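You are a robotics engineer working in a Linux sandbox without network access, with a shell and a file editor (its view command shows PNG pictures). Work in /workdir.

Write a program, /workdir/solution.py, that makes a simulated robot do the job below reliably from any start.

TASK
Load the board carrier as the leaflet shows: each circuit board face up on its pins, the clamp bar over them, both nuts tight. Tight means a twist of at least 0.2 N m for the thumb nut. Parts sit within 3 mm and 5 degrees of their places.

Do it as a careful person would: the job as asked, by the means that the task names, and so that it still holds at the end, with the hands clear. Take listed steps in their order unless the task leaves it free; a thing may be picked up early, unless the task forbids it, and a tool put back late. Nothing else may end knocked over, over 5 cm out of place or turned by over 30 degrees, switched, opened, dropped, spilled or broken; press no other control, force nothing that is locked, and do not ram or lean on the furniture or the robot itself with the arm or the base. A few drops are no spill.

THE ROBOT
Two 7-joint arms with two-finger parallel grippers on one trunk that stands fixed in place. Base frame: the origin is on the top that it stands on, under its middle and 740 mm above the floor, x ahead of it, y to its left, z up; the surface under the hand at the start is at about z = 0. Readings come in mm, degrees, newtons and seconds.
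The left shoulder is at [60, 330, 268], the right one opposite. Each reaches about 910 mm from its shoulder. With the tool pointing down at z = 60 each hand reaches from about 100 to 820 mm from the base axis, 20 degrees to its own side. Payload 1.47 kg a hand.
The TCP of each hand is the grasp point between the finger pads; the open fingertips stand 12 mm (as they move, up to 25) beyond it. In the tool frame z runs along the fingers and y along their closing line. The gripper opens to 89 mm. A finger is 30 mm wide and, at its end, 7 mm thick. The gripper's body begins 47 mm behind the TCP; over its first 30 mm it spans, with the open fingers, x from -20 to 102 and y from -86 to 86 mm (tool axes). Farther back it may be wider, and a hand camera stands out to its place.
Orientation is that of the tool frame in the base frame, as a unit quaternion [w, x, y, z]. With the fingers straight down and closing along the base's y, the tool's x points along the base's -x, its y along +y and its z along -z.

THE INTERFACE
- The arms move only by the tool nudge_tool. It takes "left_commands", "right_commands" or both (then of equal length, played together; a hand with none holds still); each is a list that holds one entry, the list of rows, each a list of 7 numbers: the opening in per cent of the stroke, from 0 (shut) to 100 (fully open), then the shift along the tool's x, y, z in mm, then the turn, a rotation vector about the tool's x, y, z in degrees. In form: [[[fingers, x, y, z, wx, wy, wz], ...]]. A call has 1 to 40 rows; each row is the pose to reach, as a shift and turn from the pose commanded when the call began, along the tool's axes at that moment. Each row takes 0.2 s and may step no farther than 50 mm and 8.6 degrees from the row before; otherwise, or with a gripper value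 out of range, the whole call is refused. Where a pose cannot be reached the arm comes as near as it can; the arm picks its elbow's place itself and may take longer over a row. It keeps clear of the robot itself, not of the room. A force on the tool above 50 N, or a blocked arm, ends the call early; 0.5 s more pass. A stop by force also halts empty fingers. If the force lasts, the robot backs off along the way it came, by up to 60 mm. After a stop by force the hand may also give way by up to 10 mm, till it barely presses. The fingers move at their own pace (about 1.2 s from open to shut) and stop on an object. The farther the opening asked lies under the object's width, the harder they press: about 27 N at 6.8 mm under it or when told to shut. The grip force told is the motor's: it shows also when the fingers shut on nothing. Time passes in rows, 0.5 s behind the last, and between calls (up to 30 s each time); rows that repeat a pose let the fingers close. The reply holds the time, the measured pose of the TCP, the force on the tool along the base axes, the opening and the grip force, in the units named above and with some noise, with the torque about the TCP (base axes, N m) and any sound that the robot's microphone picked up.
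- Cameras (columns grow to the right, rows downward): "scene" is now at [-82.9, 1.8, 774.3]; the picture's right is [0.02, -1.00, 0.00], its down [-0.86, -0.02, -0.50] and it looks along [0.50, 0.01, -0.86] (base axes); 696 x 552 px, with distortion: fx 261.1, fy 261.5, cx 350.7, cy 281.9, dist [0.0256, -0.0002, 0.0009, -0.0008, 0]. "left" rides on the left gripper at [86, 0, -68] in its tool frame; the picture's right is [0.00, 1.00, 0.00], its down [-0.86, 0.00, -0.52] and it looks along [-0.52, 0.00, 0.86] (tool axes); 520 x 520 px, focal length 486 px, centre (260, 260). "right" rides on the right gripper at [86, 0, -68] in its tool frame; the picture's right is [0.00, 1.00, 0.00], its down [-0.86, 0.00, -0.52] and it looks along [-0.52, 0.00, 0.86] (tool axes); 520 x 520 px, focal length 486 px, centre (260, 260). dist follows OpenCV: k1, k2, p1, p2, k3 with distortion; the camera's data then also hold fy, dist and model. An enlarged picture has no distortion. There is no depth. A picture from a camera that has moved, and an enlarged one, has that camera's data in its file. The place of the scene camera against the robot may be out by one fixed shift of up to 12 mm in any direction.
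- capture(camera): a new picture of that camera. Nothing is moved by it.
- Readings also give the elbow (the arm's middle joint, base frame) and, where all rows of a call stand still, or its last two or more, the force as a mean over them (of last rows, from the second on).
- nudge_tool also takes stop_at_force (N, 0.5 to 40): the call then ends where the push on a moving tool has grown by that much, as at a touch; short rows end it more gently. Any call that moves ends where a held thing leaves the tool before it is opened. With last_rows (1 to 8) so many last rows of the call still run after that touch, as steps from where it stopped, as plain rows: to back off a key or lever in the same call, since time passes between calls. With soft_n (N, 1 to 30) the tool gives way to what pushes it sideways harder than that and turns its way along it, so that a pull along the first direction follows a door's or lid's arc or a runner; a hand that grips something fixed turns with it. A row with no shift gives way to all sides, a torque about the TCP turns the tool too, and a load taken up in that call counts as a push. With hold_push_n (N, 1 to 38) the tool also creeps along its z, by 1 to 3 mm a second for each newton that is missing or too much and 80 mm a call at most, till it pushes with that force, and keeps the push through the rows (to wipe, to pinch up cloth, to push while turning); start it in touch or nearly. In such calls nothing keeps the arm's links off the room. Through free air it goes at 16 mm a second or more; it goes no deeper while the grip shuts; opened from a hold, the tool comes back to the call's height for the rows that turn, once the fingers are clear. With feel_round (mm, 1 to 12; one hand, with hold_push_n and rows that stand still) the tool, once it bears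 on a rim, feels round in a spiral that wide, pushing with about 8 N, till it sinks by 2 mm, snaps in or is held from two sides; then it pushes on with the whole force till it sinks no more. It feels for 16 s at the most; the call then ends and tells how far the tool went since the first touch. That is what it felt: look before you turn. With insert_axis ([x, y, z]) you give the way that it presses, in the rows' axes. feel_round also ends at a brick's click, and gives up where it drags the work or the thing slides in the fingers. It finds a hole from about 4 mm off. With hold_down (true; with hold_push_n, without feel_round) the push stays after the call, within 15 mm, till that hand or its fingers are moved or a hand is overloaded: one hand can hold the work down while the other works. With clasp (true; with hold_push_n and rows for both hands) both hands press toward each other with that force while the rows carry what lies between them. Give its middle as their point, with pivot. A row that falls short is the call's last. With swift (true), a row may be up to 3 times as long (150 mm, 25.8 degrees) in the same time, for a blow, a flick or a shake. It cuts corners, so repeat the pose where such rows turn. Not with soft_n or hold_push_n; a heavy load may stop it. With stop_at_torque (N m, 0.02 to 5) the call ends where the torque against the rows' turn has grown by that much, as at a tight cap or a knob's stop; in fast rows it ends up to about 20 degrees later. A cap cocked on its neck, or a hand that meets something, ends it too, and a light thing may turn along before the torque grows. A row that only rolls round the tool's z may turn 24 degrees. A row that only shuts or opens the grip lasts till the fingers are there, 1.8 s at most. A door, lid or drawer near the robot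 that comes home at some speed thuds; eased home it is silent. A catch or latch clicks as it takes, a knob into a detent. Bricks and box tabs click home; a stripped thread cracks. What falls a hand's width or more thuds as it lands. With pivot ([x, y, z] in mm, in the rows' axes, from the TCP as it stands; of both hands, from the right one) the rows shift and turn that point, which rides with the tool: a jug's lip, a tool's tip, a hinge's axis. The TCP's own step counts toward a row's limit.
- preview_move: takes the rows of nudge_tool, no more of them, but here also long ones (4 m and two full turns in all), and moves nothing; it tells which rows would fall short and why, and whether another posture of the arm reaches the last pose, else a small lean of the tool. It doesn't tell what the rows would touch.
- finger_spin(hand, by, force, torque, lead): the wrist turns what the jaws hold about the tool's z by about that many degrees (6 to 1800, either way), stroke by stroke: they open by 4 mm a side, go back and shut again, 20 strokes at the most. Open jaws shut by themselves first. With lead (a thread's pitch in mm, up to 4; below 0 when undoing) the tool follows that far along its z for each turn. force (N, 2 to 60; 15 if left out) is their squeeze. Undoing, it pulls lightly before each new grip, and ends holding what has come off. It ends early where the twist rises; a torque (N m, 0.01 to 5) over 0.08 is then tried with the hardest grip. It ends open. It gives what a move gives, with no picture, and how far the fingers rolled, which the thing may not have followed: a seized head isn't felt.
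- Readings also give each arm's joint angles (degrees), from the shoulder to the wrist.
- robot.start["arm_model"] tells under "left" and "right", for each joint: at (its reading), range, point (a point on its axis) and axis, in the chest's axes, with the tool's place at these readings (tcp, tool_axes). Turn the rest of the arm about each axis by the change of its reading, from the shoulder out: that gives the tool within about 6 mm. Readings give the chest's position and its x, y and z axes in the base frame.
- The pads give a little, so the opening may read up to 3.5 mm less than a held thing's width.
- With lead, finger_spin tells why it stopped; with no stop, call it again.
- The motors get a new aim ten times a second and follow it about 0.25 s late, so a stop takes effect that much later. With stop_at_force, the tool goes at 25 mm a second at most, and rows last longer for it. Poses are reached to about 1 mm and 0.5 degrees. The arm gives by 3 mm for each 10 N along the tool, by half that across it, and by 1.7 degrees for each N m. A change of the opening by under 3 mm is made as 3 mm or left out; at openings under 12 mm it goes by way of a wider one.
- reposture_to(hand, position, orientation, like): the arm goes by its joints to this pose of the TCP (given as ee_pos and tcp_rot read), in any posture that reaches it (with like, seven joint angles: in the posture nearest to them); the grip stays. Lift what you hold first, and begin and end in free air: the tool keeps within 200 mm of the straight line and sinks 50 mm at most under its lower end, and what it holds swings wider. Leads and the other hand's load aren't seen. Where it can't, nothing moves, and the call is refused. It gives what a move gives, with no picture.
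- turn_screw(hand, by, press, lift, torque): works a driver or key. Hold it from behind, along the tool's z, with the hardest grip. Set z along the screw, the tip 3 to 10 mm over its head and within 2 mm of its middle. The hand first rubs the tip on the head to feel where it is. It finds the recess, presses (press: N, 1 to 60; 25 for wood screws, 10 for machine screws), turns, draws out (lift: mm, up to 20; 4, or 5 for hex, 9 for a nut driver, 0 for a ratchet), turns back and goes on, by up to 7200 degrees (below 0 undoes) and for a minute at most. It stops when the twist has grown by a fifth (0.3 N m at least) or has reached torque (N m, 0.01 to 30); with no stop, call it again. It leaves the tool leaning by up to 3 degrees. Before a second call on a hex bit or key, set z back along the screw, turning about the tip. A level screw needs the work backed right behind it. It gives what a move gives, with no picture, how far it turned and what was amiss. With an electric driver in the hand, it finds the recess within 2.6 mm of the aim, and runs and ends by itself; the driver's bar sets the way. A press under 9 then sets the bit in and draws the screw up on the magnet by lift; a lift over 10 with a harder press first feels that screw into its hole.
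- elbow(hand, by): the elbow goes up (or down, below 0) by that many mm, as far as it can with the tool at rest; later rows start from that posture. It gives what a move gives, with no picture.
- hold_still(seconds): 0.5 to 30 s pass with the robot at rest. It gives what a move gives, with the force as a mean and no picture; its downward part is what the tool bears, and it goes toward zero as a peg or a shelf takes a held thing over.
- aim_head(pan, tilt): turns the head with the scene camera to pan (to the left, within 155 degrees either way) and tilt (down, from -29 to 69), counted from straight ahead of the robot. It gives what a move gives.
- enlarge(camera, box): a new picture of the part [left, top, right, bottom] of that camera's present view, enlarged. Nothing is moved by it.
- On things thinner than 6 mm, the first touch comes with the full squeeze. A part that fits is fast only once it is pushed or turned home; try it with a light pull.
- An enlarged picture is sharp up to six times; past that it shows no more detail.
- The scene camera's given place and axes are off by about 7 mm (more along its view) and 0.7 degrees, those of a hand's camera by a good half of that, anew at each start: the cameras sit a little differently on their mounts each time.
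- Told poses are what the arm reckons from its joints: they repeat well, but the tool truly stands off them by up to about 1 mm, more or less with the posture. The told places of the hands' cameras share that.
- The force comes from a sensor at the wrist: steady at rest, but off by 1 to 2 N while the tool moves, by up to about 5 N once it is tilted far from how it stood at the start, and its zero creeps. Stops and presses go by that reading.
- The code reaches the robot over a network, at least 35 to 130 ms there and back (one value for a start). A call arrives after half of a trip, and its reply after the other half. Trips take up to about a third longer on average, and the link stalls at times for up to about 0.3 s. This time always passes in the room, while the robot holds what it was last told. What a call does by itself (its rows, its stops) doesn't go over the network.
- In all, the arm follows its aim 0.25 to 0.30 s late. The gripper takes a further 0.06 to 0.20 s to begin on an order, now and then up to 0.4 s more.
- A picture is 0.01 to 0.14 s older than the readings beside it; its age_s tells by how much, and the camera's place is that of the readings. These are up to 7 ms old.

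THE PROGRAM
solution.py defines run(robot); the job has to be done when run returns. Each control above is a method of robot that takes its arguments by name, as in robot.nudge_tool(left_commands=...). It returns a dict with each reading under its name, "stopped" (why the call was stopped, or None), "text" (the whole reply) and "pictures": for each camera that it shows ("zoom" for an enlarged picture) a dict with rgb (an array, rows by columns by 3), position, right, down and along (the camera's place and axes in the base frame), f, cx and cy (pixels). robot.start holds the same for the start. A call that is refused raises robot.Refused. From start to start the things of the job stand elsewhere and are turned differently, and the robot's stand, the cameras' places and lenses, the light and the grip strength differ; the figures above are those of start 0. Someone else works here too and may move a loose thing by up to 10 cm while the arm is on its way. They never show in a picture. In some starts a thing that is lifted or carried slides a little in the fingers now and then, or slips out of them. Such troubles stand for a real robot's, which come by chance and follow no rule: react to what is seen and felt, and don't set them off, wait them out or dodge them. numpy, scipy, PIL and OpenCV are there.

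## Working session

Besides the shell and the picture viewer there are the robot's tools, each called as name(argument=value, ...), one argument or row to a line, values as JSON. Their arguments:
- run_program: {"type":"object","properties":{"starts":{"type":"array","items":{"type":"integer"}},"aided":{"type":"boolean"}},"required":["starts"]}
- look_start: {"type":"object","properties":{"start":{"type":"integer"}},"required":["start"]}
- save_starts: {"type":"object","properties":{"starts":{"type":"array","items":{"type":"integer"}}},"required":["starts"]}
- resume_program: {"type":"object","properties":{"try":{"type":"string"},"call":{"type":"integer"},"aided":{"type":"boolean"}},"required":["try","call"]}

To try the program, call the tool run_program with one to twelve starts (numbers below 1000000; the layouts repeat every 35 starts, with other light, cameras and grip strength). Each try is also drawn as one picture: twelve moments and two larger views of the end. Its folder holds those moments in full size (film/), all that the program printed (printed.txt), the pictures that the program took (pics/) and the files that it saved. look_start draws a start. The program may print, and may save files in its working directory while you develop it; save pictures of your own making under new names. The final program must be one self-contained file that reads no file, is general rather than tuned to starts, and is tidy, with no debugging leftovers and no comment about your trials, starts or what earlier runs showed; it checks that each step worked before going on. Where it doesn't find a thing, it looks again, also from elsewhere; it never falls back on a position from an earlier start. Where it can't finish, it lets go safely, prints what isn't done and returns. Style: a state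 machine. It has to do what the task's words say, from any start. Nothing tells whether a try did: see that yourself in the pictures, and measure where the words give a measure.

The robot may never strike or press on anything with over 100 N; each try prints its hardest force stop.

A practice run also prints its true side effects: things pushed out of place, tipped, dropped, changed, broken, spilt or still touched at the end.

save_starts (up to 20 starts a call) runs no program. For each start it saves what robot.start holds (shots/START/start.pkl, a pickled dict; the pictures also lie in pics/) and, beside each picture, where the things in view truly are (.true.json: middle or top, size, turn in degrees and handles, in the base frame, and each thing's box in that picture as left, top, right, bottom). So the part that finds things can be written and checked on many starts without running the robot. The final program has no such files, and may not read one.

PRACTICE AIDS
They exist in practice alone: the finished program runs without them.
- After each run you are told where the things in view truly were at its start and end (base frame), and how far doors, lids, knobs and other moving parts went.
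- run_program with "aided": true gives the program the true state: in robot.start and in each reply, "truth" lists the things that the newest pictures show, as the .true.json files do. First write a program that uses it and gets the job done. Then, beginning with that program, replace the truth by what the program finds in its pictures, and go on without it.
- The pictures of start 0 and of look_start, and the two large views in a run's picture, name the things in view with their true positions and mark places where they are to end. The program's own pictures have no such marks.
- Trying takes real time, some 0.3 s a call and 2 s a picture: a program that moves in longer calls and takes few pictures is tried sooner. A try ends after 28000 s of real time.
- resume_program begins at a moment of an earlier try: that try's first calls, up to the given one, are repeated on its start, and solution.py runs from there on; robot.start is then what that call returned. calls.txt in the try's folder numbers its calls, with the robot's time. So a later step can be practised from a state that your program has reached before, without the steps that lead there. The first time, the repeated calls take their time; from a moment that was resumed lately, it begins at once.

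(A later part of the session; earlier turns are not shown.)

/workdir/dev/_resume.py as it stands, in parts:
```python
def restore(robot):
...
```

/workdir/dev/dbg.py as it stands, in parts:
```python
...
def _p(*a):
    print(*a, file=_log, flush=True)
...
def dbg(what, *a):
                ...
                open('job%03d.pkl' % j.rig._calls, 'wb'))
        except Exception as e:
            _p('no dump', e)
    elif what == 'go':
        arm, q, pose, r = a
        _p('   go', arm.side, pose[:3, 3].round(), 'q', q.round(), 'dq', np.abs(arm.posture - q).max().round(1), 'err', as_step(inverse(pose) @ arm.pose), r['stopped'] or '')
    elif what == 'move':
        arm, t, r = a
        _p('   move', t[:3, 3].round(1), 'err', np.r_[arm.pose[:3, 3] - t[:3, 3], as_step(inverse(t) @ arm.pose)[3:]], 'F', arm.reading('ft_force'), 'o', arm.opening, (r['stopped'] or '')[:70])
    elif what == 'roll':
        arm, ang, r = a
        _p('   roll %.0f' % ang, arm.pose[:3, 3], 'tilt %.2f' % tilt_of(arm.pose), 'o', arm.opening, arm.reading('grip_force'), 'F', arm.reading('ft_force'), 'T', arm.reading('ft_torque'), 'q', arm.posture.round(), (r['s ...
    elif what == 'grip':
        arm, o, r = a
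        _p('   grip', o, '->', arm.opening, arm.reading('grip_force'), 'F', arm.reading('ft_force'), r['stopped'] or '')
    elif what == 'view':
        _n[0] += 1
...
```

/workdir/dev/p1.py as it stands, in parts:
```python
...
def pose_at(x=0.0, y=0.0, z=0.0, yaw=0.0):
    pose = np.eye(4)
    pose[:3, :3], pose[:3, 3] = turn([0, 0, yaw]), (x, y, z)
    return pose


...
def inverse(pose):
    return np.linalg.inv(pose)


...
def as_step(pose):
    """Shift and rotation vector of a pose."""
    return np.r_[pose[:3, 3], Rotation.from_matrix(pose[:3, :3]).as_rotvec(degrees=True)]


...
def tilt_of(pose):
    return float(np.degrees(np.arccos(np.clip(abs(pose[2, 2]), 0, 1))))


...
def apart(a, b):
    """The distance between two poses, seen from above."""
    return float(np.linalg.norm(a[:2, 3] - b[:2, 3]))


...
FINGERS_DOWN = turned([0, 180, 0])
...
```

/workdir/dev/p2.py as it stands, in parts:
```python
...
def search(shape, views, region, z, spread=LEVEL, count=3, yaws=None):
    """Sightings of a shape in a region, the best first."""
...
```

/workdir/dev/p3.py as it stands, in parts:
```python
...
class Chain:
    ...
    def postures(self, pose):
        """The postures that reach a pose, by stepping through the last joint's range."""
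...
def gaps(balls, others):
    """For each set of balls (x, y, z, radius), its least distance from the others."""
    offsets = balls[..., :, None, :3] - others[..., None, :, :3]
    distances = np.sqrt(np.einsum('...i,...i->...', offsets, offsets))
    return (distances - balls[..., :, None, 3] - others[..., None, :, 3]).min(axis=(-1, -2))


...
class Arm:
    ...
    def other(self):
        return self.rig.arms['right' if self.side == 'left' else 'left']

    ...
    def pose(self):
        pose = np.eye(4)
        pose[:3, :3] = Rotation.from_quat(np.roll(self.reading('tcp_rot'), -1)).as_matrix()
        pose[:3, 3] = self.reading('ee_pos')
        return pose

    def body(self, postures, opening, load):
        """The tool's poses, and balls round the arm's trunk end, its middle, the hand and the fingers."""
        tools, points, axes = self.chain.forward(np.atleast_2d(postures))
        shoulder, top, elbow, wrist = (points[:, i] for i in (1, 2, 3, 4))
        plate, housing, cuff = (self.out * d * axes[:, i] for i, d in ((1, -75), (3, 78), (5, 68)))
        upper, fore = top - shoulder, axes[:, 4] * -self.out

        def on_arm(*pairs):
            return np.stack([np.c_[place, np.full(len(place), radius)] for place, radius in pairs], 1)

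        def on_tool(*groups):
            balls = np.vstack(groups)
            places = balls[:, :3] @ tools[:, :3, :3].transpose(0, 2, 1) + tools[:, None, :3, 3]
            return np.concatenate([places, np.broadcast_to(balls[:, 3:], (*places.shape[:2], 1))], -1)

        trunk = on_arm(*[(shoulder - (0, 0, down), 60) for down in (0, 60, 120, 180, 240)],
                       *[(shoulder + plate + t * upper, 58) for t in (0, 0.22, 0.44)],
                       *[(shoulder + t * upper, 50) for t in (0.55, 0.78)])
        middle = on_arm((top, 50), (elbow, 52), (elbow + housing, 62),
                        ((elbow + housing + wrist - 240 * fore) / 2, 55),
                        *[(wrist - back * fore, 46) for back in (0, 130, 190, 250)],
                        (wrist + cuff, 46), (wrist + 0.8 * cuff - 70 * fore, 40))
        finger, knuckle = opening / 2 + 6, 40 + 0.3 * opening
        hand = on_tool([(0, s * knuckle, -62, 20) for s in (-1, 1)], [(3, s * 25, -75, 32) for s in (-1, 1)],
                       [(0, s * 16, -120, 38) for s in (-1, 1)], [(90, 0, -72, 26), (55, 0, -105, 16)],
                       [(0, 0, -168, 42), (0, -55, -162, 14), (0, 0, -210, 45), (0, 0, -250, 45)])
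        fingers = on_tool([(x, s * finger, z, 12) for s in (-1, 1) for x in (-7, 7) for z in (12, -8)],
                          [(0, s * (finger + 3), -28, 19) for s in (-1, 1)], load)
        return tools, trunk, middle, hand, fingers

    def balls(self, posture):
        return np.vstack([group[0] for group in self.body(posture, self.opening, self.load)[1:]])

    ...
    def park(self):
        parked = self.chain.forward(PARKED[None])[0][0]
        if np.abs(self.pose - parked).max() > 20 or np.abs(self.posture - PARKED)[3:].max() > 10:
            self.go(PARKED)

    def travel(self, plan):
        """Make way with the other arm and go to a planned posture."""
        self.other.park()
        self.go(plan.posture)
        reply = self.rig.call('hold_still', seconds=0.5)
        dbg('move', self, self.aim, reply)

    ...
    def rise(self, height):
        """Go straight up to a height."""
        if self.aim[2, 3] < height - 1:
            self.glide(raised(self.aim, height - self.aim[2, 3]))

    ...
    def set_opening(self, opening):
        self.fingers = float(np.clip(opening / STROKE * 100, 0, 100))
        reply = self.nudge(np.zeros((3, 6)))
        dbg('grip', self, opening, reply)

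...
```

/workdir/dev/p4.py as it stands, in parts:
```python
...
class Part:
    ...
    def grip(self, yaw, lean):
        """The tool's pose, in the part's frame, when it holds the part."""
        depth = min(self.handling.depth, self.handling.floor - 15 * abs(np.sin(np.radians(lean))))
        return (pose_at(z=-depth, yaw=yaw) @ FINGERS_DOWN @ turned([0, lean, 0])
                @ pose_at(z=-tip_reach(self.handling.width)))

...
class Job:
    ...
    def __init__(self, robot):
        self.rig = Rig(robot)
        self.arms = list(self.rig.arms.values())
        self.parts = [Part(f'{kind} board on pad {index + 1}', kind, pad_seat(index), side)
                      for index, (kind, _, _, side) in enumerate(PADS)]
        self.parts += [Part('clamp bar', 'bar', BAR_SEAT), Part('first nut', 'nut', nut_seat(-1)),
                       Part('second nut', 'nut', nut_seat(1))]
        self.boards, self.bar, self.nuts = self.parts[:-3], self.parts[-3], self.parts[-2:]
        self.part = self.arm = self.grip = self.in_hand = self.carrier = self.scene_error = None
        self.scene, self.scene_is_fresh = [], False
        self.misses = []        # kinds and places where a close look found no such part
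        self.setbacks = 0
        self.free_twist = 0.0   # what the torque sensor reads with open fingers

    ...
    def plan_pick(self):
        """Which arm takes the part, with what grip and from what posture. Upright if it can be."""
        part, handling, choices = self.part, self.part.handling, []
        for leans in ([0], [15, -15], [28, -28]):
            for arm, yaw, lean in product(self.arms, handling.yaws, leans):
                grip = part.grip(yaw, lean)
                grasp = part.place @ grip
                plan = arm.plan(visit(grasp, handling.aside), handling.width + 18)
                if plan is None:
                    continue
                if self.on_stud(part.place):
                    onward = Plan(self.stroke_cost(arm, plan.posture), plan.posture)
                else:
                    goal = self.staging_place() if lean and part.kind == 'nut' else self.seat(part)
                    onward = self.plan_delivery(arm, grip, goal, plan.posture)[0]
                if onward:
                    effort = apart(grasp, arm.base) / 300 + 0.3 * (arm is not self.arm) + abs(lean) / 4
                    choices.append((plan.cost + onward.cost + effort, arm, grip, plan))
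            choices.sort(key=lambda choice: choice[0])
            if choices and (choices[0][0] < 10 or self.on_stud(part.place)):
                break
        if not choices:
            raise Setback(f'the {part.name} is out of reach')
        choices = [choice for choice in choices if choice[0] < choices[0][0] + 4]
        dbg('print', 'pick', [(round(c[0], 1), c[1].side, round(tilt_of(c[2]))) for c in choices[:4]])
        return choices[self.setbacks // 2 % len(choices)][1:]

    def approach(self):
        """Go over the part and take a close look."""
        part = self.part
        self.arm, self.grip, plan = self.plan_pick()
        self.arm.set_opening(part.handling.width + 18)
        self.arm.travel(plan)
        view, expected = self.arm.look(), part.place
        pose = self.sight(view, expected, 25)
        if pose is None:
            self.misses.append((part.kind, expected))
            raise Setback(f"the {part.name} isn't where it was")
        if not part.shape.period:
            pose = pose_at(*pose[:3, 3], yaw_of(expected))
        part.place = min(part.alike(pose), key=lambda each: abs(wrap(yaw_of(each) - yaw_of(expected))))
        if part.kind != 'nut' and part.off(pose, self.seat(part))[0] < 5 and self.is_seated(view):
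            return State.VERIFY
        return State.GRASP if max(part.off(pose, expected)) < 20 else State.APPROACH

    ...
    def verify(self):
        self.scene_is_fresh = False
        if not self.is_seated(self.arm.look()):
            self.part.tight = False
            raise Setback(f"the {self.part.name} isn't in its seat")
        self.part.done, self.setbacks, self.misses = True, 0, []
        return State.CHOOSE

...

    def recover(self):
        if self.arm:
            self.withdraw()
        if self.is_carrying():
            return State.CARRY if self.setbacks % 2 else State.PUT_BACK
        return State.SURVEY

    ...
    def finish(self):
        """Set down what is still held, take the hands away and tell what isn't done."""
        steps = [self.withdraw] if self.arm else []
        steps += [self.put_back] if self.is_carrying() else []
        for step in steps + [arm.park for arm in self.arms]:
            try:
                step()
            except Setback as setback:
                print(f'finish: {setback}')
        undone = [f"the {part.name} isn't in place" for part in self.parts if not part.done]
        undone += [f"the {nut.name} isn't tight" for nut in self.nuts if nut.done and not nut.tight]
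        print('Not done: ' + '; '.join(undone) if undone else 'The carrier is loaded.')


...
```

View /workdir/runs/017_start37/s.png

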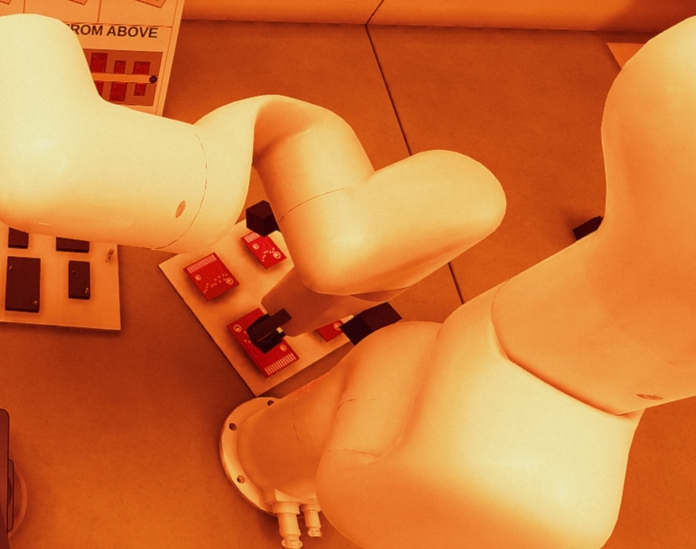

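```bash
cd /workdir; grep -n "STATE" runs/016_start37/log.txt | head -20; sed -n 60,100p runs/016_start37/log.txt | cut -c1-220; cat dev/load.py; cat dev/t_dry.py
```

```text
1:STATE SURVEY  t=0 call 0
5:STATE CALIBRATE  t=8 call 7
30:STATE LOCATE  t=46 call 32
37:STATE CHOOSE  t=46 call 32
38:STATE APPROACH narrow board on pad 1 t=46 call 32
44:STATE GRASP narrow board on pad 1 t=60 call 36
51:STATE CARRY narrow board on pad 1 t=68 call 42
54:STATE INSERT narrow board on pad 1 t=71 call 44
63:STATE VERIFY narrow board on pad 1 t=78 call 49
67:STATE CHOOSE narrow board on pad 1 t=78 call 50
68:STATE APPROACH large board on pad 2 t=78 call 50
74:STATE GRASP large board on pad 2 t=83 call 54
77:STATE RECOVER large board on pad 2 t=84 call 55
79:STATE SURVEY large board on pad 2 t=85 call 56
82:STATE LOCATE large board on pad 2 t=88 call 61
90:STATE CHOOSE large board on pad 2 t=88 call 61
91:STATE APPROACH large board on pad 2 t=88 call 61
97:STATE GRASP large board on pad 2 t=101 call 65
100:STATE RECOVER large board on pad 2 t=102 call 66
102:STATE SURVEY large board on pad 2 t=103 call 67
   height 0.2965964585199643
   grip 43 -> 42.8 0.0 F [ 0.3  0.4 -0.1] 
   move [339.8  95.3  99.3] err [ 0.08  0.43  0.05 -0.27 -0.17  0.05] F [ 0.9  0.5 -0.1] o 42.8 
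STATE VERIFY narrow board on pad 1 t=78 call 49
   fit carrier v016_left [292.13  -9.34  11.12] yaw -91.78 tilt 0.04 score 0.91 seen 0.26
   fit placed v016_left [339.18  98.1   22.74] yaw -91.70 tilt 0.44 score 1.00 seen 1.00
   placed 0.33233440227479566 0.44425176510792524 0.023403547076917164
STATE CHOOSE narrow board on pad 1 t=78 call 50
STATE APPROACH large board on pad 2 t=78 call 50
   pick [(np.float64(6.6), 'left', 0)]
   grip 68 -> 67.6 0.1 F [ 0.7  0.6 -0.2] 
   go left [ 187. -332.   92.] q [ 76.  49.   5.  67.  -5.  64. 112.] dq 0.2 err [-0.25 -0.31 -0.05  0.05  0.02 -0.02] 
   move [ 187.3 -331.7   91.9] err [-0.27  0.04  0.15  0.05  0.02 -0.02] F [ 0.2  0.4 -0.5] o 67.6 
   fit large v017_left [ 186.17 -331.36   17.31] yaw -59.36 tilt 0.17 score 0.91 seen 1.00
STATE GRASP large board on pad 2 t=83 call 54
   move [ 186.2 -331.4   56.5] err [ 0.93 -0.14 28.59 -0.    0.   -0.1 ] F [ 0.8  0.3 -0.1] o 67.6 
grasp: the left hand fell short: None
STATE RECOVER large board on pad 2 t=84 call 55
   move [ 187.1 -331.5  110. ] err [ 0.  -0.5  0.7  0.   0.  -0. ] F [0.5 0.8 0.3] o 67.6 
STATE SURVEY large board on pad 2 t=85 call 56
   go left [493. 254. 478.] q [ 70.   0. -60.  75.   0. 105.   0.] dq 8.0 err [-0.48 -0.23  0.25  0.11 -0.01 -0.01] 
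   fit carrier v020_scene [292.33  -9.27  10.78] yaw -91.73 tilt 0.03 score 1.00 seen 1.00
STATE LOCATE large board on pad 2 t=88 call 61
   review narrow board on pad 1 1.0 1.0 (np.float64(0.31919496535005354), np.float64(0.03387790927625325))
   narrow [([230.0, -404.0, 121.0], 1.0, 1.0), ([343.0, 99.0, -92.0], 1.0, 1.0), ([304.0, -360.0, 121.0], 0.71, 1.0)]
   large [([236.0, 218.0, 90.0], 1.0, 1.0), ([187.0, -332.0, -59.0], 1.0, 1.0), ([226.0, -397.0, 121.0], 0.68, 1.0)]
   small [([313.0, -355.0, 121.0], 1.0, 1.0), ([236.0, 302.0, -90.0], 1.0, 1.0), ([240.0, -398.0, 121.0], 0.8, 1.0), ([320.0, 218.0, 180.0], 0.61, 1.0)]
   square [([270.0, -282.0, 121.0], 1.0, 1.0), ([332.0, 218.0, -90.0], 1.0, 1.0), ([309.0, -348.0, 120.0], 0.72, 1.0)]
   bar [([474.0, -96.0, 89.0], 1.0, 1.0), ([474.0, -114.0, 89.0], 0.83, 1.0), ([474.0, -79.0, 89.0], 0.83, 1.0)]
   nut [([442.0, -294.0, -0.0], 1.0, 1.0), ([348.0, 413.0, -0.0], 1.0, 1.0)]
STATE CHOOSE large board on pad 2 t=88 call 61
STATE APPROACH large board on pad 2 t=88 call 61
   pick [(np.float64(6.6), 'left', 0)]
   grip 68 -> 67.6 0.1 F [ 1.1  0.  -0.3] 
   go left [ 187. -332.   92.] q [ 79.  49.   0.  67.  -0.  64. 110.] dq 0.6 err [-0.76 -0.27 -0.02  0.3  -0.04 -0.15] 
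   move [ 187.3 -331.7   91.9] err [-0.29  0.14  0.32  0.3  -0.04 -0.15] F [ 0.4  0.4 -0.3] o 67.6 
   fit large v022_left [ 186.45 -331.28   17.75] yaw -59.39 tilt 0.23 score 0.91 seen 1.00
STATE GRASP large board on pad 2 t=101 call 65
   move [ 186.4 -331.3   56.9] err [ 0.65 -0.52 28.25  0.36 -0.02 -0.25] F [0.5 0.  0.1] o 67.6 
grasp: the left hand fell short: None
STATE RECOVER large board on pad 2 t=102 call 66
import os,pickle,json,time,glob
here=os.path.dirname(os.path.abspath(__file__))
def dbg(*a,**k): pass
for _f in sorted(glob.glob(here+'/p[0-9].py')):
    exec(compile(open(_f).read(),_f,'exec'))
def pk(f): return pickle.load(open(f,'rb'))
def truth(s): return json.load(open(f'/workdir/shots/{s}/pics/000_scene.true.json'))['things']
np.set_printoptions(precision=2,suppress=True,linewidth=150)
def loadview(f):
    d=pk(f); v=View(d['picture']); v.camera=d['camera']; v.picture=d['picture']
    v.clear=np.unpackbits(d['clear'])[:v.clear.size].reshape(v.clear.shape).copy(); return v
def overlay(shape,pose,v,scale=1.5):
    im=np.asarray(v.picture['rgb']).copy(); im[v.clear==0]=im[v.clear==0]//2+np.array([0,30,60],np.uint8)
    im=cv2.resize(im,None,fx=scale,fy=scale)
    pts,_,off,found=v.match(shape.edges,pose,0.7)
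    for p,o,f in zip(v.project(pts),off,found):
        cv2.circle(im,tuple(int(x) for x in ((p+0.5)*scale-0.5)*8),10,(0,255,0) if f and abs(o)<1.5 else (0,120,255),-1,cv2.LINE_AA,3)
    return im[...,::-1]
import sys; sys.path.insert(0,'/workdir/dev')
import load
from load import *
from types import SimpleNamespace as NS
EDGE={}
class Fake:
    class Refused(Exception): pass
    def __init__(s,n):
        s.start=pk(f'/workdir/shots/{n}/start.pkl'); s.r=dict(s.start); s.minroom=99; s.nrolls=0; s.ngo=0
    def set(s,side,q,pose):
        s.r=dict(s.r); s.r[side+'_joint angles']=list(q); s.r[side+'_ee_pos']=list(pose[:3,3]); s.r[side+'_tcp_rot']=list(np.roll(Rotation.from_matrix(pose[:3,:3]).as_quat(),1)); s.r['stopped']=None
    def reposture_to(s,hand,position,like,orientation):
        a=s.job.rig.arms[hand]; s.set(hand,like,a.chain.forward(np.array([like]))[0][0]); s.ngo+=1; return s.r
    def hold_still(s,seconds): s.r['stopped']=None; return s.r
    def aim_head(s,**k): s.r['stopped']=None; return s.r
    def nudge_tool(s,left_commands=None,right_commands=None,**k):
        side='left' if left_commands else 'right'; rows=(left_commands or right_commands)[0]; a=s.job.rig.arms[side]
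        assert len(rows)<=40
        row=np.array(rows[-1]); pose=a.pose@stepped(np.eye(4),row[1:]); q=a.posture.copy()
        if np.abs(row[1:]).max()>0:
            if abs(row[6])>3 and np.abs(row[[1,2,4,5]]).max()==0: q[6]-=a.out*row[6]; s.nrolls+=1
            else:
                Q=a.chain.postures(pose)
                if not len(Q): print('   !! unreachable',pose[:3,3])
                else:
                    d=np.abs(Q-q)@np.array([.3,1,.3,1,1,1,1]); q=Q[d.argmin()]
                    if d.min()>70: print('   !! jump',d.min(),a.posture,q)
            room=a.clearance(q[None],a.opening,a.load,a.other.posture)[0][0]
            if room<5: print('   !! room',room,s.job.part.name,pose[:3,3])
            s.minroom=min(s.minroom,room)
        s.set(side,q,pose); s.r[side+'_opening']=row[0]*.89; return s.r
class Dry(Job):
    def survey(s):
        if s.carrier is None:
            T=s.T; c=[t for t in T if 'carrier' in t['name']][0]; s.carrier=pose_at(*c['centre'][:2],PLATE_TOP,c['yaw'])
            l=[t for t in T if 'leaflet' in t['name']][0]
            s.rig.room.leaflet=pose_at(*l['centre'][:2],0,l['yaw'])@pose_at(y=-96)@turned([60,0,0])
            left=s.rig.arms['left']; s.rig.room.cabinet=max(480,(left.balls(left.posture)@(0,1,0,1)).max()+15)
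            for a in s.arms: a.park()
            s.turn_post_away(); s.note.append('pan%d'%s.rig.room.pan)
            rest=[t for t in T if 'rest' in t['name']]
            s.rig.room.cabinet=max(485,max(t['centre'][1] for t in rest)+200)
            for a in s.arms[::-1]:
                plans=[]
                for yaw in range(0,360,20): plans+=filter(None,[a.plan([pose_at(*s.carrier[:2,3],165,yaw)@FINGERS_DOWN@pose_at(x=70)],STROKE)])
                plans=sorted((p for p in plans if p.cost<4),key=lambda p:p.posture[6])
                if len(plans)<8: print('   !! calib',a.side,len(plans))
                for i in np.linspace(0,len(plans)-1,4).round().astype(int): a.travel(plans[i])
            for p in s.parts: p.place=pose_at(y=400*p.side)@s.seat(p)
            for kind in SHAPES:
                P=[pose_at(*t['centre'][:2],HANDLING[kind].tops[0],t['yaw']) for t in T if kind in t['name']]
                parts=[p for p in s.parts if p.kind==kind]
                if len(P)<len(parts):
                    if kind=='nut': P.append(pose_at(180,-470,18))
                    else:
                        r=max(rest,key=lambda t:t['centre'][1]) if kind!='narrow' else min(rest,key=lambda t:t['centre'][1])
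                        off={'small':(-42,-48,0),'large':(42,-48,180),'narrow':(42,-48,180)}[kind]
                        P.append(pose_at(*r['centre'][:2],16.6,r['yaw'])@pose_at(off[0],off[1],0,off[2]))
                for i,j in zip(*linear_sum_assignment([[apart(p.place,x) for x in P] for p in parts])): parts[i].place,parts[i].seen=P[j],True
        for a in s.arms: a.park()
        s.scene_is_fresh=True; return State.CHOOSE
    def sight(s,view,near,radius): return s.part.place
    def is_gripped(s): return True
    def is_seated(s,view): return True
    def measure_hold(s,v): pass
    def measure_carrier(s,v): pass
    def lower(s,goal,entry):
        h=6.3 if s.part.kind=='nut' and entry!=8 else 0
        t=goal@inverse(s.in_hand); s.arm.glide(raised(t,entry+4)); s.arm.glide(raised(t,h)); return h
    def screw(s,limit,target):
        a=s.arm; s.note.append('arc %d/%d'%(a.free_roll(1,35,a.posture),a.free_roll(1,35,a.posture)+a.free_roll(-1,35,a.posture)))
        Job.screw(s,min(limit,400),target); a.glide(raised(a.aim,min(0,s.seat(s.part)[2,3]+1-(a.pose@s.in_hand)[2,3]))); return 10,1
Arm.look=lambda s:None
load.fit=lambda shape,pose,*a:Sighting(pose,1,1)
def dbg2(what,*a):
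    if what=='print' and a[0]=='pick': J.note.append('%s%.1f%s'%(a[1][0][1][0].upper(),a[1][0][0],'/lean%d'%a[1][0][2] if a[1][0][2] else ''))
    if what=='state' and a[0].name=='STAGE': J.note.append('STAGE')
load.dbg=dbg2
for n in map(int,sys.argv[1:]):
    t0=time.time(); f=Fake(n); J=f.job=Dry(f); J.T=truth(n); J.note=[]
    print('== %d'%n,end=' '); J.run(); print('   ',' '.join(J.note),'| room %.0f go %d cab %.0f %.0fs'%(f.minroom,f.ngo,J.rig.room.cabinet,time.time()-t0),flush=True)
```

```bash
cd /workdir; cat > dev/x5.py <<'EOF'
def run(robot):
    import re
    job,state=restore(robot); rig=job.rig; arm=job.arm; other=arm.other
    arm.rise(140)
    out=[]
    def probe(arm,base,direction,yaw,z,opening):
        # yaw: direction of the tool's x against the outward radial
        def at(r,z): return pose_at(*(base[:2,3]+r*np.array([np.cos(np.radians(direction)),np.sin(np.radians(direction))])),z,direction+yaw+180)@FINGERS_DOWN
        plan=arm.plan([at(280,130)],opening)
        if plan is None: _p('no plan',arm.side,direction,yaw); return
        try: arm.travel(plan)
        except Setback as e: _p(e); return
        for zz in z:
            rs=np.arange(280,85,-5.)
            rows=[[opening/.89,*as_step(inverse(arm.aim)@at(r,zz))] for r in rs]
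            r=robot.preview_move(**{arm.side+'_commands':[[list(map(float,x)) for x in rows]]})
            m=re.search(r'\(row (\d+): ([^;]*); short by ([\d.]+)',r['text'])
            if not m: _p('RES',arm.side,direction,yaw,zz,'free',r['text'][:100]); continue
            k=int(m.group(1))-1; rr=rs[k]+float(m.group(3))
            Q=arm.chain.postures(at(rr,zz))
            if len(Q):
                q=Q[np.abs(Q-arm.posture)[:,[1,3,4,5,6]].sum(1).argmin()]
                tools,trunk,middle,hand,fingers=arm.body(q[None],opening,arm.load)
                ob=arm.other.balls(arm.other.posture)
                g=[float(gaps(x,ob)[0].round()) for x in (middle,hand,fingers)]+[float(gaps(x,trunk)[0].round()) for x in (hand,fingers)]
            else: g=None
            _p('RES',arm.side,direction,yaw,zz,'r=%.0f'%rr,m.group(2),g)
            out.append((arm.side,direction,yaw,zz,rr,m.group(2),at(rr,zz),arm.posture,arm.other.posture))
        return r
    arm.set_opening(60)
    for direction in (0,60,-40):
        for yaw in (0,45,90,135,180,-135,-90,-45):
            r=probe(arm,other.base,direction,yaw,(30,90),60) or None
            if r is not None and not out[1:]: _p(r.keys())
    _p({k:v for k,v in robot.preview_move(left_commands=[[[50,0,0,300,0,0,0]]]).items() if k!='pictures'})
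    arm.park(); other.set_opening(60)
    for direction in (0,60):
        for yaw in (0,60,120,180,-120,-60):
            probe(other,other.base,direction,yaw,(30,),60)
    _pickle.dump(out,open('out.pkl','wb'))
EOF
python dev/build.py dev/_resume.py dev/x5.py; cat dev/build.py
```

```text
1582 lines
import sys,glob
final='final' in sys.argv
s=''.join(open(f).read() for f in sorted(glob.glob('/workdir/dev/p[0-9].py')))
if final: s=''.join(l for l in s.splitlines(True) if not l.strip().startswith('dbg('))
else: s+=open('/workdir/dev/dbg.py').read()
for f in sys.argv[1:]:
    if f.endswith('.py'): s+='\n'+open(f).read()
open('/workdir/solution.py','w').write(s)
compile(s,'solution.py','exec'); print(len(s.splitlines()),'lines')
```

resume_program(
  try="runs/016_start37",
  call=54,
)

```text
start 37: the program ran to its end; ended at 164 s after 73 calls; force stops 0; side effects: none; picture: runs/018_start37/film.png
truly, at the start (base frame, mm): board carrier middle [292.0, -9.0, 20.0], turned -92.0 degrees; narrow circuit board middle [332.0, 302.0, 16.0], turned -90.0 degrees; large circuit board middle [186.0, -331.0, 16.0], turned -59.0 degrees; small circuit board middle [236.0, 302.0, 16.0], turned -90.0 degrees; square circuit board middle [332.0, 218.0, 16.0], turned -90.0 degrees; square circuit board middle [269.0, -282.0, 16.0], turned 121.0 degrees; narrow circuit board middle [229.0, -403.0, 16.0], turned 121.0 degrees; large circuit board middle [236.0, 218.0, 16.0], turned 90.0 degrees; small circuit board middle [312.0, -354.0, 16.0], turned 121.0 degrees; clamp bar middle [472.0, -96.0, 6.0], turned 89.0 degrees; thumb nut middle [348.0, 413.0, 9.0], turned 153.0 degrees; thumb nut middle [441.0, -294.0, 9.0], turned 113.0 degrees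; leaflet middle [615.0, -39.0, 133.0], turned -91.0 degrees; board rest middle [284.0, 260.0, 8.0], turned -90.0 degrees; board rest middle [249.0, -343.0, 8.0], turned -59.0 degrees
truly, at the end (base frame, mm): board carrier middle [292.0, -9.0, 20.0], turned -92.0 degrees; narrow circuit board middle [340.0, 98.0, 22.0], turned -92.0 degrees; large circuit board middle [186.0, -331.0, 16.0], turned -59.0 degrees; small circuit board middle [236.0, 302.0, 16.0], turned -90.0 degrees; square circuit board middle [332.0, 218.0, 16.0], turned -90.0 degrees; square circuit board middle [269.0, -282.0, 16.0], turned 121.0 degrees; narrow circuit board middle [229.0, -403.0, 16.0], turned 121.0 degrees; large circuit board middle [236.0, 218.0, 16.0], turned 90.0 degrees; small circuit board middle [312.0, -354.0, 16.0], turned 121.0 degrees; clamp bar middle [472.0, -96.0, 6.0], turned 89.0 degrees; thumb nut middle [348.0, 413.0, 9.0], turned 153.0 degrees; board rest middle [249.0, -343.0, 8.0], turned -59.0 degrees; board rest middle [284.0, 260.0, 8.0], turned -90.0 degrees; leaflet middle [615.0, -39.0, 133.0], turned -91.0 degrees
```

```bash
cd /workdir; cut -c1-260 runs/018_start37/log.txt | grep -v "^   \(go\|move\|grip\)" | head -90
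```

```text
no plan left 0 0
no plan left 0 45
no plan left 0 90
no plan left 0 135
no plan left 0 180
no plan left 0 -135
no plan left 0 -90
no plan left 0 -45
RES left 60 0 30 r=120 the arm would meet the robot's body [80.0, 16.0, 47.0, 377.0, 459.0]
RES left 60 0 90 r=126 the arm would meet the other arm [85.0, 24.0, 53.0, 381.0, 454.0]
RES left 60 45 30 r=114 the arm would meet the robot's body [37.0, 4.0, 15.0, 341.0, 445.0]
RES left 60 45 90 r=115 the arm would meet the other arm [38.0, 5.0, 16.0, 313.0, 419.0]
RES left 60 90 30 r=153 the arm would meet the robot's body [115.0, 15.0, 39.0, 369.0, 425.0]
RES left 60 90 90 r=142 the arm would meet the robot's body [105.0, 4.0, 28.0, 376.0, 433.0]
RES left 60 135 30 r=127 the arm would meet the robot's body [90.0, 5.0, 27.0, 376.0, 437.0]
RES left 60 135 90 r=117 the arm would meet the robot's body [81.0, -2.0, 18.0, 383.0, 445.0]
RES left 60 180 30 r=174 the arm would meet the robot's body [135.0, -1.0, 99.0, 359.0, 415.0]
RES left 60 180 90 r=176 the arm would meet the other arm [137.0, 1.0, 101.0, 355.0, 413.0]
RES left 60 -135 30 r=121 the arm would meet the robot's body [84.0, 1.0, 21.0, 377.0, 475.0]
RES left 60 -135 90 r=120 the arm would meet the robot's body [82.0, 0.0, 20.0, 382.0, 476.0]
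RES left 60 -90 30 r=153 the arm would meet the robot's body [114.0, 15.0, 39.0, 369.0, 425.0]
RES left 60 -90 90 r=142 the arm would meet the robot's body [103.0, 4.0, 28.0, 377.0, 433.0]
RES left 60 -45 30 r=125 the arm would meet the robot's body [88.0, 14.0, 25.0, 376.0, 439.0]
RES left 60 -45 90 r=114 the arm would meet the other arm [76.0, 4.0, 15.0, 384.0, 448.0]
no plan left -40 0
no plan left -40 45
no plan left -40 90
no plan left -40 135
no plan left -40 180
no plan left -40 -135
no plan left -40 -90
no plan left -40 -45
{'stopped': None, 'text': 'every row is in reach', 'every row is in reach': ''}
RES right 0 0 30 r=179 the arm would meet the robot's body None
RES right 0 60 30 r=180 the arm would meet the robot's body None
RES right 0 120 30 r=180 the arm would meet the robot's body None
RES right 0 180 30 r=182 the arm would meet the robot's body None
RES right 0 -120 30 r=180 the arm would meet the robot's body None
RES right 0 -60 30 r=179 the arm would meet the robot's body None
RES right 60 0 30 r=180 the arm would meet the robot's body None
RES right 60 60 30 r=180 the arm would meet the robot's body None
RES right 60 120 30 r=180 the arm would meet the robot's body None
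RES right 60 180 30 r=180 the arm would meet the robot's body None
RES right 60 -120 30 r=180 the arm would meet the robot's body None
RES right 60 -60 30 r=179 the arm would meet the robot's body None
```

```bash
cd /workdir; python - <<'EOF'
import re
p=open('dev/p3.py').read()
p=p.replace("""        trunk = on_arm(*[(shoulder - (0, 0, down), 60) for down in (0, 60, 120, 180, 240)],""",
"""        trunk = on_arm(*[(shoulder - (0, 0, down), 74) for down in (0, 60, 120, 180, 240)],""")
open('dev/p3.py','w').write(p)
p=open('dev/p4.py').read()
p=p.replace("""                    effort = apart(grasp, arm.base) / 300 + 0.3 * (arm is not self.arm) + abs(lean) / 4
                    choices.append((plan.cost + onward.cost + effort, arm, grip, plan))
""","""                    effort = apart(grasp, arm.base) / 300 + 0.3 * (arm is not self.arm) + abs(lean) / 4
                    effort += 8 * self.tried.count((arm.side, yaw, lean))
                    choices.append((plan.cost + onward.cost + effort, (arm.side, yaw, lean), plan))
""")
p=p.replace("""        choices = [choice for choice in choices if choice[0] < choices[0][0] + 4]
        dbg('print', 'pick', [(round(c[0], 1), c[1].side, round(tilt_of(c[2]))) for c in choices[:4]])
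        return choices[self.setbacks // 2 % len(choices)][1:]
""","""        dbg('print', 'pick', [(round(float(c[0]), 1), *c[1]) for c in choices[:4]])
        return choices[0][1:]
""")
p=p.replace("""        self.arm, self.grip, plan = self.plan_pick()
""","""        self.way, plan = self.plan_pick()
        side, yaw, lean = self.way
        self.arm, self.grip = self.rig.arms[side], part.grip(yaw, lean)
""")
p=p.replace("""        self.setbacks = 0
        self.free_twist""","""        self.way, self.tried = None, []     # the arm, yaw and lean of this grip, and of those that failed
        self.setbacks = 0
        self.free_twist""")
p=p.replace("""        self.part.done, self.setbacks, self.misses = True, 0, []
""","""        self.part.done, self.setbacks, self.misses, self.tried = True, 0, [], []
""")
p=p.replace("""    def recover(self):
        if self.arm:
""","""    def recover(self):
        self.tried, self.way = self.tried + [self.way], None
        if self.arm:
""")
open('dev/p4.py','w').write(p)
p=open('dev/t_dry.py').read()
p=p.replace("""J.note.append('%s%.1f%s'%(a[1][0][1][0].upper(),a[1][0][0],'/lean%d'%a[1][0][2] if a[1][0][2] else ''))""","""J.note.append('%s%.1f%s'%(a[1][0][1][0].upper(),a[1][0][0],'/lean%d'%a[1][0][3] if a[1][0][3] else ''))""")
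open('dev/t_dry.py','w').write(p)
p=open('dev/dbg.py').read()
p=p.replace("""(r['stopped'] or '')[:70])""","""(r['stopped'] or '')[:70], '' if r['stopped'] or np.linalg.norm(arm.pose[:3, 3] - t[:3, 3]) < 4 else [l for l in r['text'].split('\\n') if not l.startswith(('left_', 'right_', 'chest', 'head', 'clock', 'left joints', 'right joints'))])""")
open('dev/dbg.py','w').write(p)
EOF
(python dev/t_dry.py $(seq 0 17) > /tmp/d1.txt 2>&1 &  python dev/t_dry.py $(seq 18 34) > /tmp/d2.txt 2>&1; wait); cat /tmp/d1.txt /tmp/d2.txt | tr '\n' ' ' | sed 's/==/\n==/g; s/The carrier is loaded.//g' | cut -c1-260
```

```text
== 0      pan3 L1.7 R1.5 R2.3 L2.0 R1.8 R1.2 R2.1 R1.3 R1.9 L-0.4 arc 285/310 R1.3 arc 285/305 R-1.1 arc 280/305 R-1.7 arc 280/305 | room 24 go 49 cab 485 11s 
== 1      pan3 L2.2 L3.6 R3.5 R3.1 L3.3 L5.5 R3.3 R4.0 R1.8 R-0.6 arc 280/305 R-0.1 arc 285/305 R-1.3 arc 285/310 L-1.1 arc 265/305 | room 26 go 47 cab 493 11s 
== 2    !! jump 71.7377176277219 [-18.93   4.67  57.21 150.93  -8.73  26.81  44.  ] [-106.09    9.36  145.13  148.92   -8.47   39.09   44.  ]      pan3 L2.3 L8.9/lean-15 R2.6 L2.0 L3.3 R10.0/lean28 R2.1 R3.3 R4.7 L4.6 arc 265/305 R-1.0 arc 265/305 L-0.9 arc 26
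== 3      pan3 L2.1 L4.1 L1.6 L1.8 L3.0 L11.6 L1.6 R6.3/lean-15 R1.8 R-0.3 arc 260/305 R0.1 arc 285/310 R-1.0 arc 265/310 L-0.6 arc 275/310 | room 7 go 47 cab 485 12s 
== 4    !! jump 73.10988094075627 [100.03   5.06 -56.6  151.12   9.52  26.4   38.  ] [ 70.4   -8.66 -28.96 149.26  -6.72  38.52  50.  ]      pan3 L3.5 R1.6 L2.2 L1.7 R1.5 L6.9/lean15 L3.0 L1.9 L2.0 L3.2 arc 270/305 R-0.4 arc 275/305 R-0.0 arc 290/305 R-1.3 arc
== 5      pan3 L4.7 L3.7 L4.8 L13.1/lean-15 R2.4 R1.8 L2.3 R2.2 L2.2 L-1.0 arc 280/305 R11.8/lean-15 STAGE R-1.1 arc 40/60 R-1.6 arc 270/305 R0.3 arc 165/205 | room 6 go 46 cab 574 13s 
== 6      pan3 L1.8 L2.6 L1.8 R3.5 R2.9 L3.2 R3.1 R3.4 R4.0 R2.4 arc 285/305 R8.0/lean-15 STAGE R-1.0 arc 245/305 R-1.2 arc 285/310 R-0.7 arc 240/305 | room 15 go 48 cab 532 14s 
== 7    !! jump 73.8448744616506 [ 47.25 -10.46   2.34 152.24   0.69  38.22 -68.  ] [-32.17  -0.62  86.28 151.55   1.28  28.51 -64.  ]      pan3 L1.7 L2.8 L5.8 L9.0 L2.9 L3.1 R4.0 R4.1 R3.4 R-1.0 arc 285/310 L6.3/lean15 STAGE R1.0 arc 135/155 R-1.0 arc 290/305
== 8      pan3 L2.9 L2.0 L9.3/lean-15 R2.7 R1.8 L3.8 R2.9 L2.6 L3.3 L-1.3 arc 270/305 R-0.3 arc 270/305 L-1.4 arc 265/305 R-1.4 arc 275/310 | room 19 go 51 cab 556 12s 
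== 9      pan35 L2.0 R2.8 R3.5 L2.0 R3.0 R3.0 R2.9 R12.8/lean-15 L4.7 L-0.4 arc 280/305 R3.1 arc 180/205 R-1.3 arc 290/305 L1.3 arc 80/145 | room 6 go 49 cab 485 12s 
== 10      pan3 L9.9/lean15 R1.9 L2.7 L1.7 R1.9 L2.4 L9.2 L2.2 L4.8 R0.2 arc 55/115 R-1.1 arc 275/305 R0.4 arc 125/165 L-1.0 arc 265/310 | room 7 go 48 cab 663 12s 
== 11      pan3 L1.7 R1.7 L3.1 L1.4 R2.1 R1.5 R2.3 R1.7 L3.6 L6.5/lean-15 STAGE R-0.8 arc 275/310 L7.8/lean-15 STAGE L-1.5 arc 275/310 L-0.5 arc 265/305 L-1.2 arc 275/305 | room 20 go 47 cab 553 18s 
== 12    !! jump 72.7760208152558 [106.67   4.77 -57.76 150.89   8.95  26.85  40.  ] [ 77.82  -8.94 -30.78 148.92  -7.26  39.    52.  ]      pan3 L1.8 R1.4 L2.2 L2.1 R1.8 L2.6 R2.7 R1.3 L2.3 L-0.4 arc 275/310 R1.6 arc 265/305 L-1.3 arc 275/310 R-1.0 arc 285/30
== 13    !! jump 70.35224992427861 [ 60.95 -11.55  -5.45 153.27  -1.77  38.24  58.  ] [132.66  -0.87 -81.25 151.66  -1.81  28.48  54.  ]    !! jump 75.85105152605817 [113.22   4.66 -60.08 151.74   9.15  26.23  46.  ] [ 79.66  -9.25 -28.53 149.85  -7.09  38.51 
== 14      pan3 L1.5 L2.3 L6.1/lean-15 L1.3 R1.9 L2.7 R2.6 R1.6 L4.3 L-1.1 arc 265/305 L2.0 arc 275/310 L-1.6 arc 265/305 R-1.2 arc 285/305 | room 16 go 47 cab 533 9s 
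== 15      pan3 L6.8 L3.0 R3.4 R2.9 R2.9 R2.9 R3.3 R1.7 L2.4 R5.9/lean15 STAGE L-0.6 arc 220/305 R1.4 arc 265/310 L-0.8 arc 280/305 L-1.5 arc 275/305 | room 27 go 51 cab 500 17s 
== 16      pan3 R7.4 R3.1 R9.8 R3.0 R2.1 R3.1 R3.0 R1.8 L4.3 R3.3 arc 260/305 L9.6/lean-15 STAGE R-1.2 arc 265/305 L-0.7 arc 280/305 L-0.9 arc 265/305 | room 15 go 56 cab 487 13s 
== 17      pan3 R2.7 L2.5 R8.3 R2.2 R1.6 L2.8 R2.5 R2.5 R5.1 L0.0 arc 270/305 R1.7 arc 260/305 L-1.0 arc 265/305 L-0.9 arc 280/305 | room 8 go 58 cab 492 9s 
== 18    !! jump 71.53477710732484 [-78.25 -20.4  105.29 162.36 -32.32 -17.41  56.  ] [ -7.96 -16.84  36.71 168.28 -31.9   -1.44  52.  ]      pan3 L1.9 R2.2 L5.4 L5.8 L2.8 R2.6 L12.3/lean28 R2.3 R4.9 R-0.9 arc 270/305 R0.1 arc 260/305 R-1.4 arc 275/305 L-1.3 a
== 19      pan3 L3.0 L2.1 R2.8 L2.1 R1.9 L2.6 R2.4 R1.4 L2.7 L0.3 arc 275/310 R6.5 arc 270/305 R-1.0 arc 275/310 R-1.6 arc 270/305 | room 32 go 58 cab 494 10s 
== 20      pan3 R2.6 L4.0 R8.3/lean-15 R2.2 L3.1 R9.8/lean-15 R2.6 R2.9 R2.7 L-0.4 arc 275/305 R-1.0 arc 270/305 L-1.1 arc 270/305 R-1.3 arc 265/305 | room 21 go 58 cab 485 11s 
== 21      pan3 L2.3 L3.5 R3.4 R2.9 R3.4 R5.9/lean15 R3.0 R1.5 R2.2 R5.2/lean15 STAGE L0.1 arc 175/305 L-0.3 arc 275/310 L-0.9 arc 275/305 L-1.4 arc 270/305 | room 12 go 52 cab 485 14s 
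== 22      pan3 L2.3 L2.8 L2.9 L6.0 L3.0 R11.5/lean15 L2.3 R4.8 R3.4 R-1.1 arc 260/305 L8.2 arc 275/310 R-1.1 arc 285/310 R0.4 arc 95/260 | room 9 go 54 cab 485 10s 
== 23      pan3 L1.5 L2.0 L6.1/lean-15 L1.3 R1.4 L4.6 R2.7 L2.4 L3.6 L0.5 arc 280/305 L-0.9 arc 270/305 L-1.5 arc 280/305 L-1.2 arc 270/305 | room 16 go 49 cab 604 11s 
== 24      pan3 R4.5 L3.3 R7.7 R3.0 R2.2 L3.6 R3.3 R2.0 L2.1 L0.1 arc 280/305 L-0.3 arc 270/305 L-1.0 arc 285/310 L-1.0 arc 270/305 | room 19 go 49 cab 487 12s 
== 25      pan3 L1.9 L5.1 R2.6 L2.3 L2.4 R7.7/lean-15 R2.3 R2.3 R3.7 L-0.3 arc 275/310 R-0.1 arc 260/305 R-1.3 arc 280/305 R-1.6 arc 265/305 | room 19 go 47 cab 485 10s 
== 26      pan3 L1.7 L2.5 R2.9 L1.6 R2.0 L3.0 R2.4 R11.8/lean-15 R3.2 L-0.9 arc 270/305 R7.3/lean15 STAGE R1.8 arc 25/70 R-1.2 arc 275/310 L-0.2 arc 85/170 | room 6 go 57 cab 485 15s 
== 27      pan3 L4.3 R1.8 L3.2 L1.8 R3.5 L2.9 L5.3 R2.1 L5.1 L1.5 arc 280/305 R-0.3 arc 280/305 L-1.4 arc 175/200 L-1.2 arc 275/305 | room 6 go 46 cab 598 12s 
== 28      pan3 L1.6 L2.4 L6.6 L1.4 L2.3 L2.5 R2.6 R2.5 L2.7 L-1.3 arc 270/305 L-1.1 arc 280/305 L-1.6 arc 270/305 R-1.0 arc 265/305 | room 32 go 43 cab 533 12s 
== 29      pan3 L2.2 L5.6 R4.4 R3.0 R5.7 R6.9/lean-15 R3.0 R1.6 R2.0 L1.7 arc 55/175 R1.6 arc 275/305 L0.5 arc 145/175 L-0.9 arc 285/305 | room 9 go 53 cab 490 9s 
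== 30      pan3 L2.4 L2.0 L6.3 R2.9 R1.6 L8.2/lean-15 R3.0 L2.6 L2.1 L-1.3 arc 265/305 R2.9 arc 265/310 L-1.4 arc 275/310 L-1.1 arc 270/305 | room 22 go 50 cab 574 8s 
== 31      pan3 L4.4 L1.9 L6.3 R2.8 R1.2 L3.7 R8.7/lean15 R2.5 L4.1 R-0.1 arc 285/305 R-0.9 arc 270/305 R-0.8 arc 285/305 R-1.8 arc 275/305 | room 18 go 49 cab 586 12s 
== 32      pan3 L1.8 R1.9 R2.5 L1.6 R2.2 L4.0 R4.5 R2.2 R4.8 R11.7/lean-15 STAGE R-1.3 arc 270/305 L-0.7 arc 270/305 L-1.1 arc 275/305 L-1.2 arc 275/305 | room 6 go 52 cab 512 16s 
== 33    !! jump 70.75446996770793 [  62.65   -6.07    1.57  147.25    0.27   38.82 -110.  ] [ 142.03    0.47  -73.26  150.81    0.9    29.06 -106.  ]    !! jump 73.43961400408688 [ 128.31    4.82  -58.26  150.9     9.12   26.85 -112.  ] [  98.34   -8.9   -30.
== 34    !! room 0.2817050898349862 narrow board on pad 6 [220.05 158.17  99.7 ]      pan3 L2.1 R1.7 L6.4/lean-15 L1.3 R1.8 L8.8 L6.5/lean-15 R1.7 L2.7 L1.6 arc 285/310 R-0.9 arc 265/310 R-0.6 arc 280/305 R-1.5 arc 265/310 | room 0 go 46 cab 636 12s 
```

```bash
cd /workdir; python dev/build.py
```

```text
1520 lines
```

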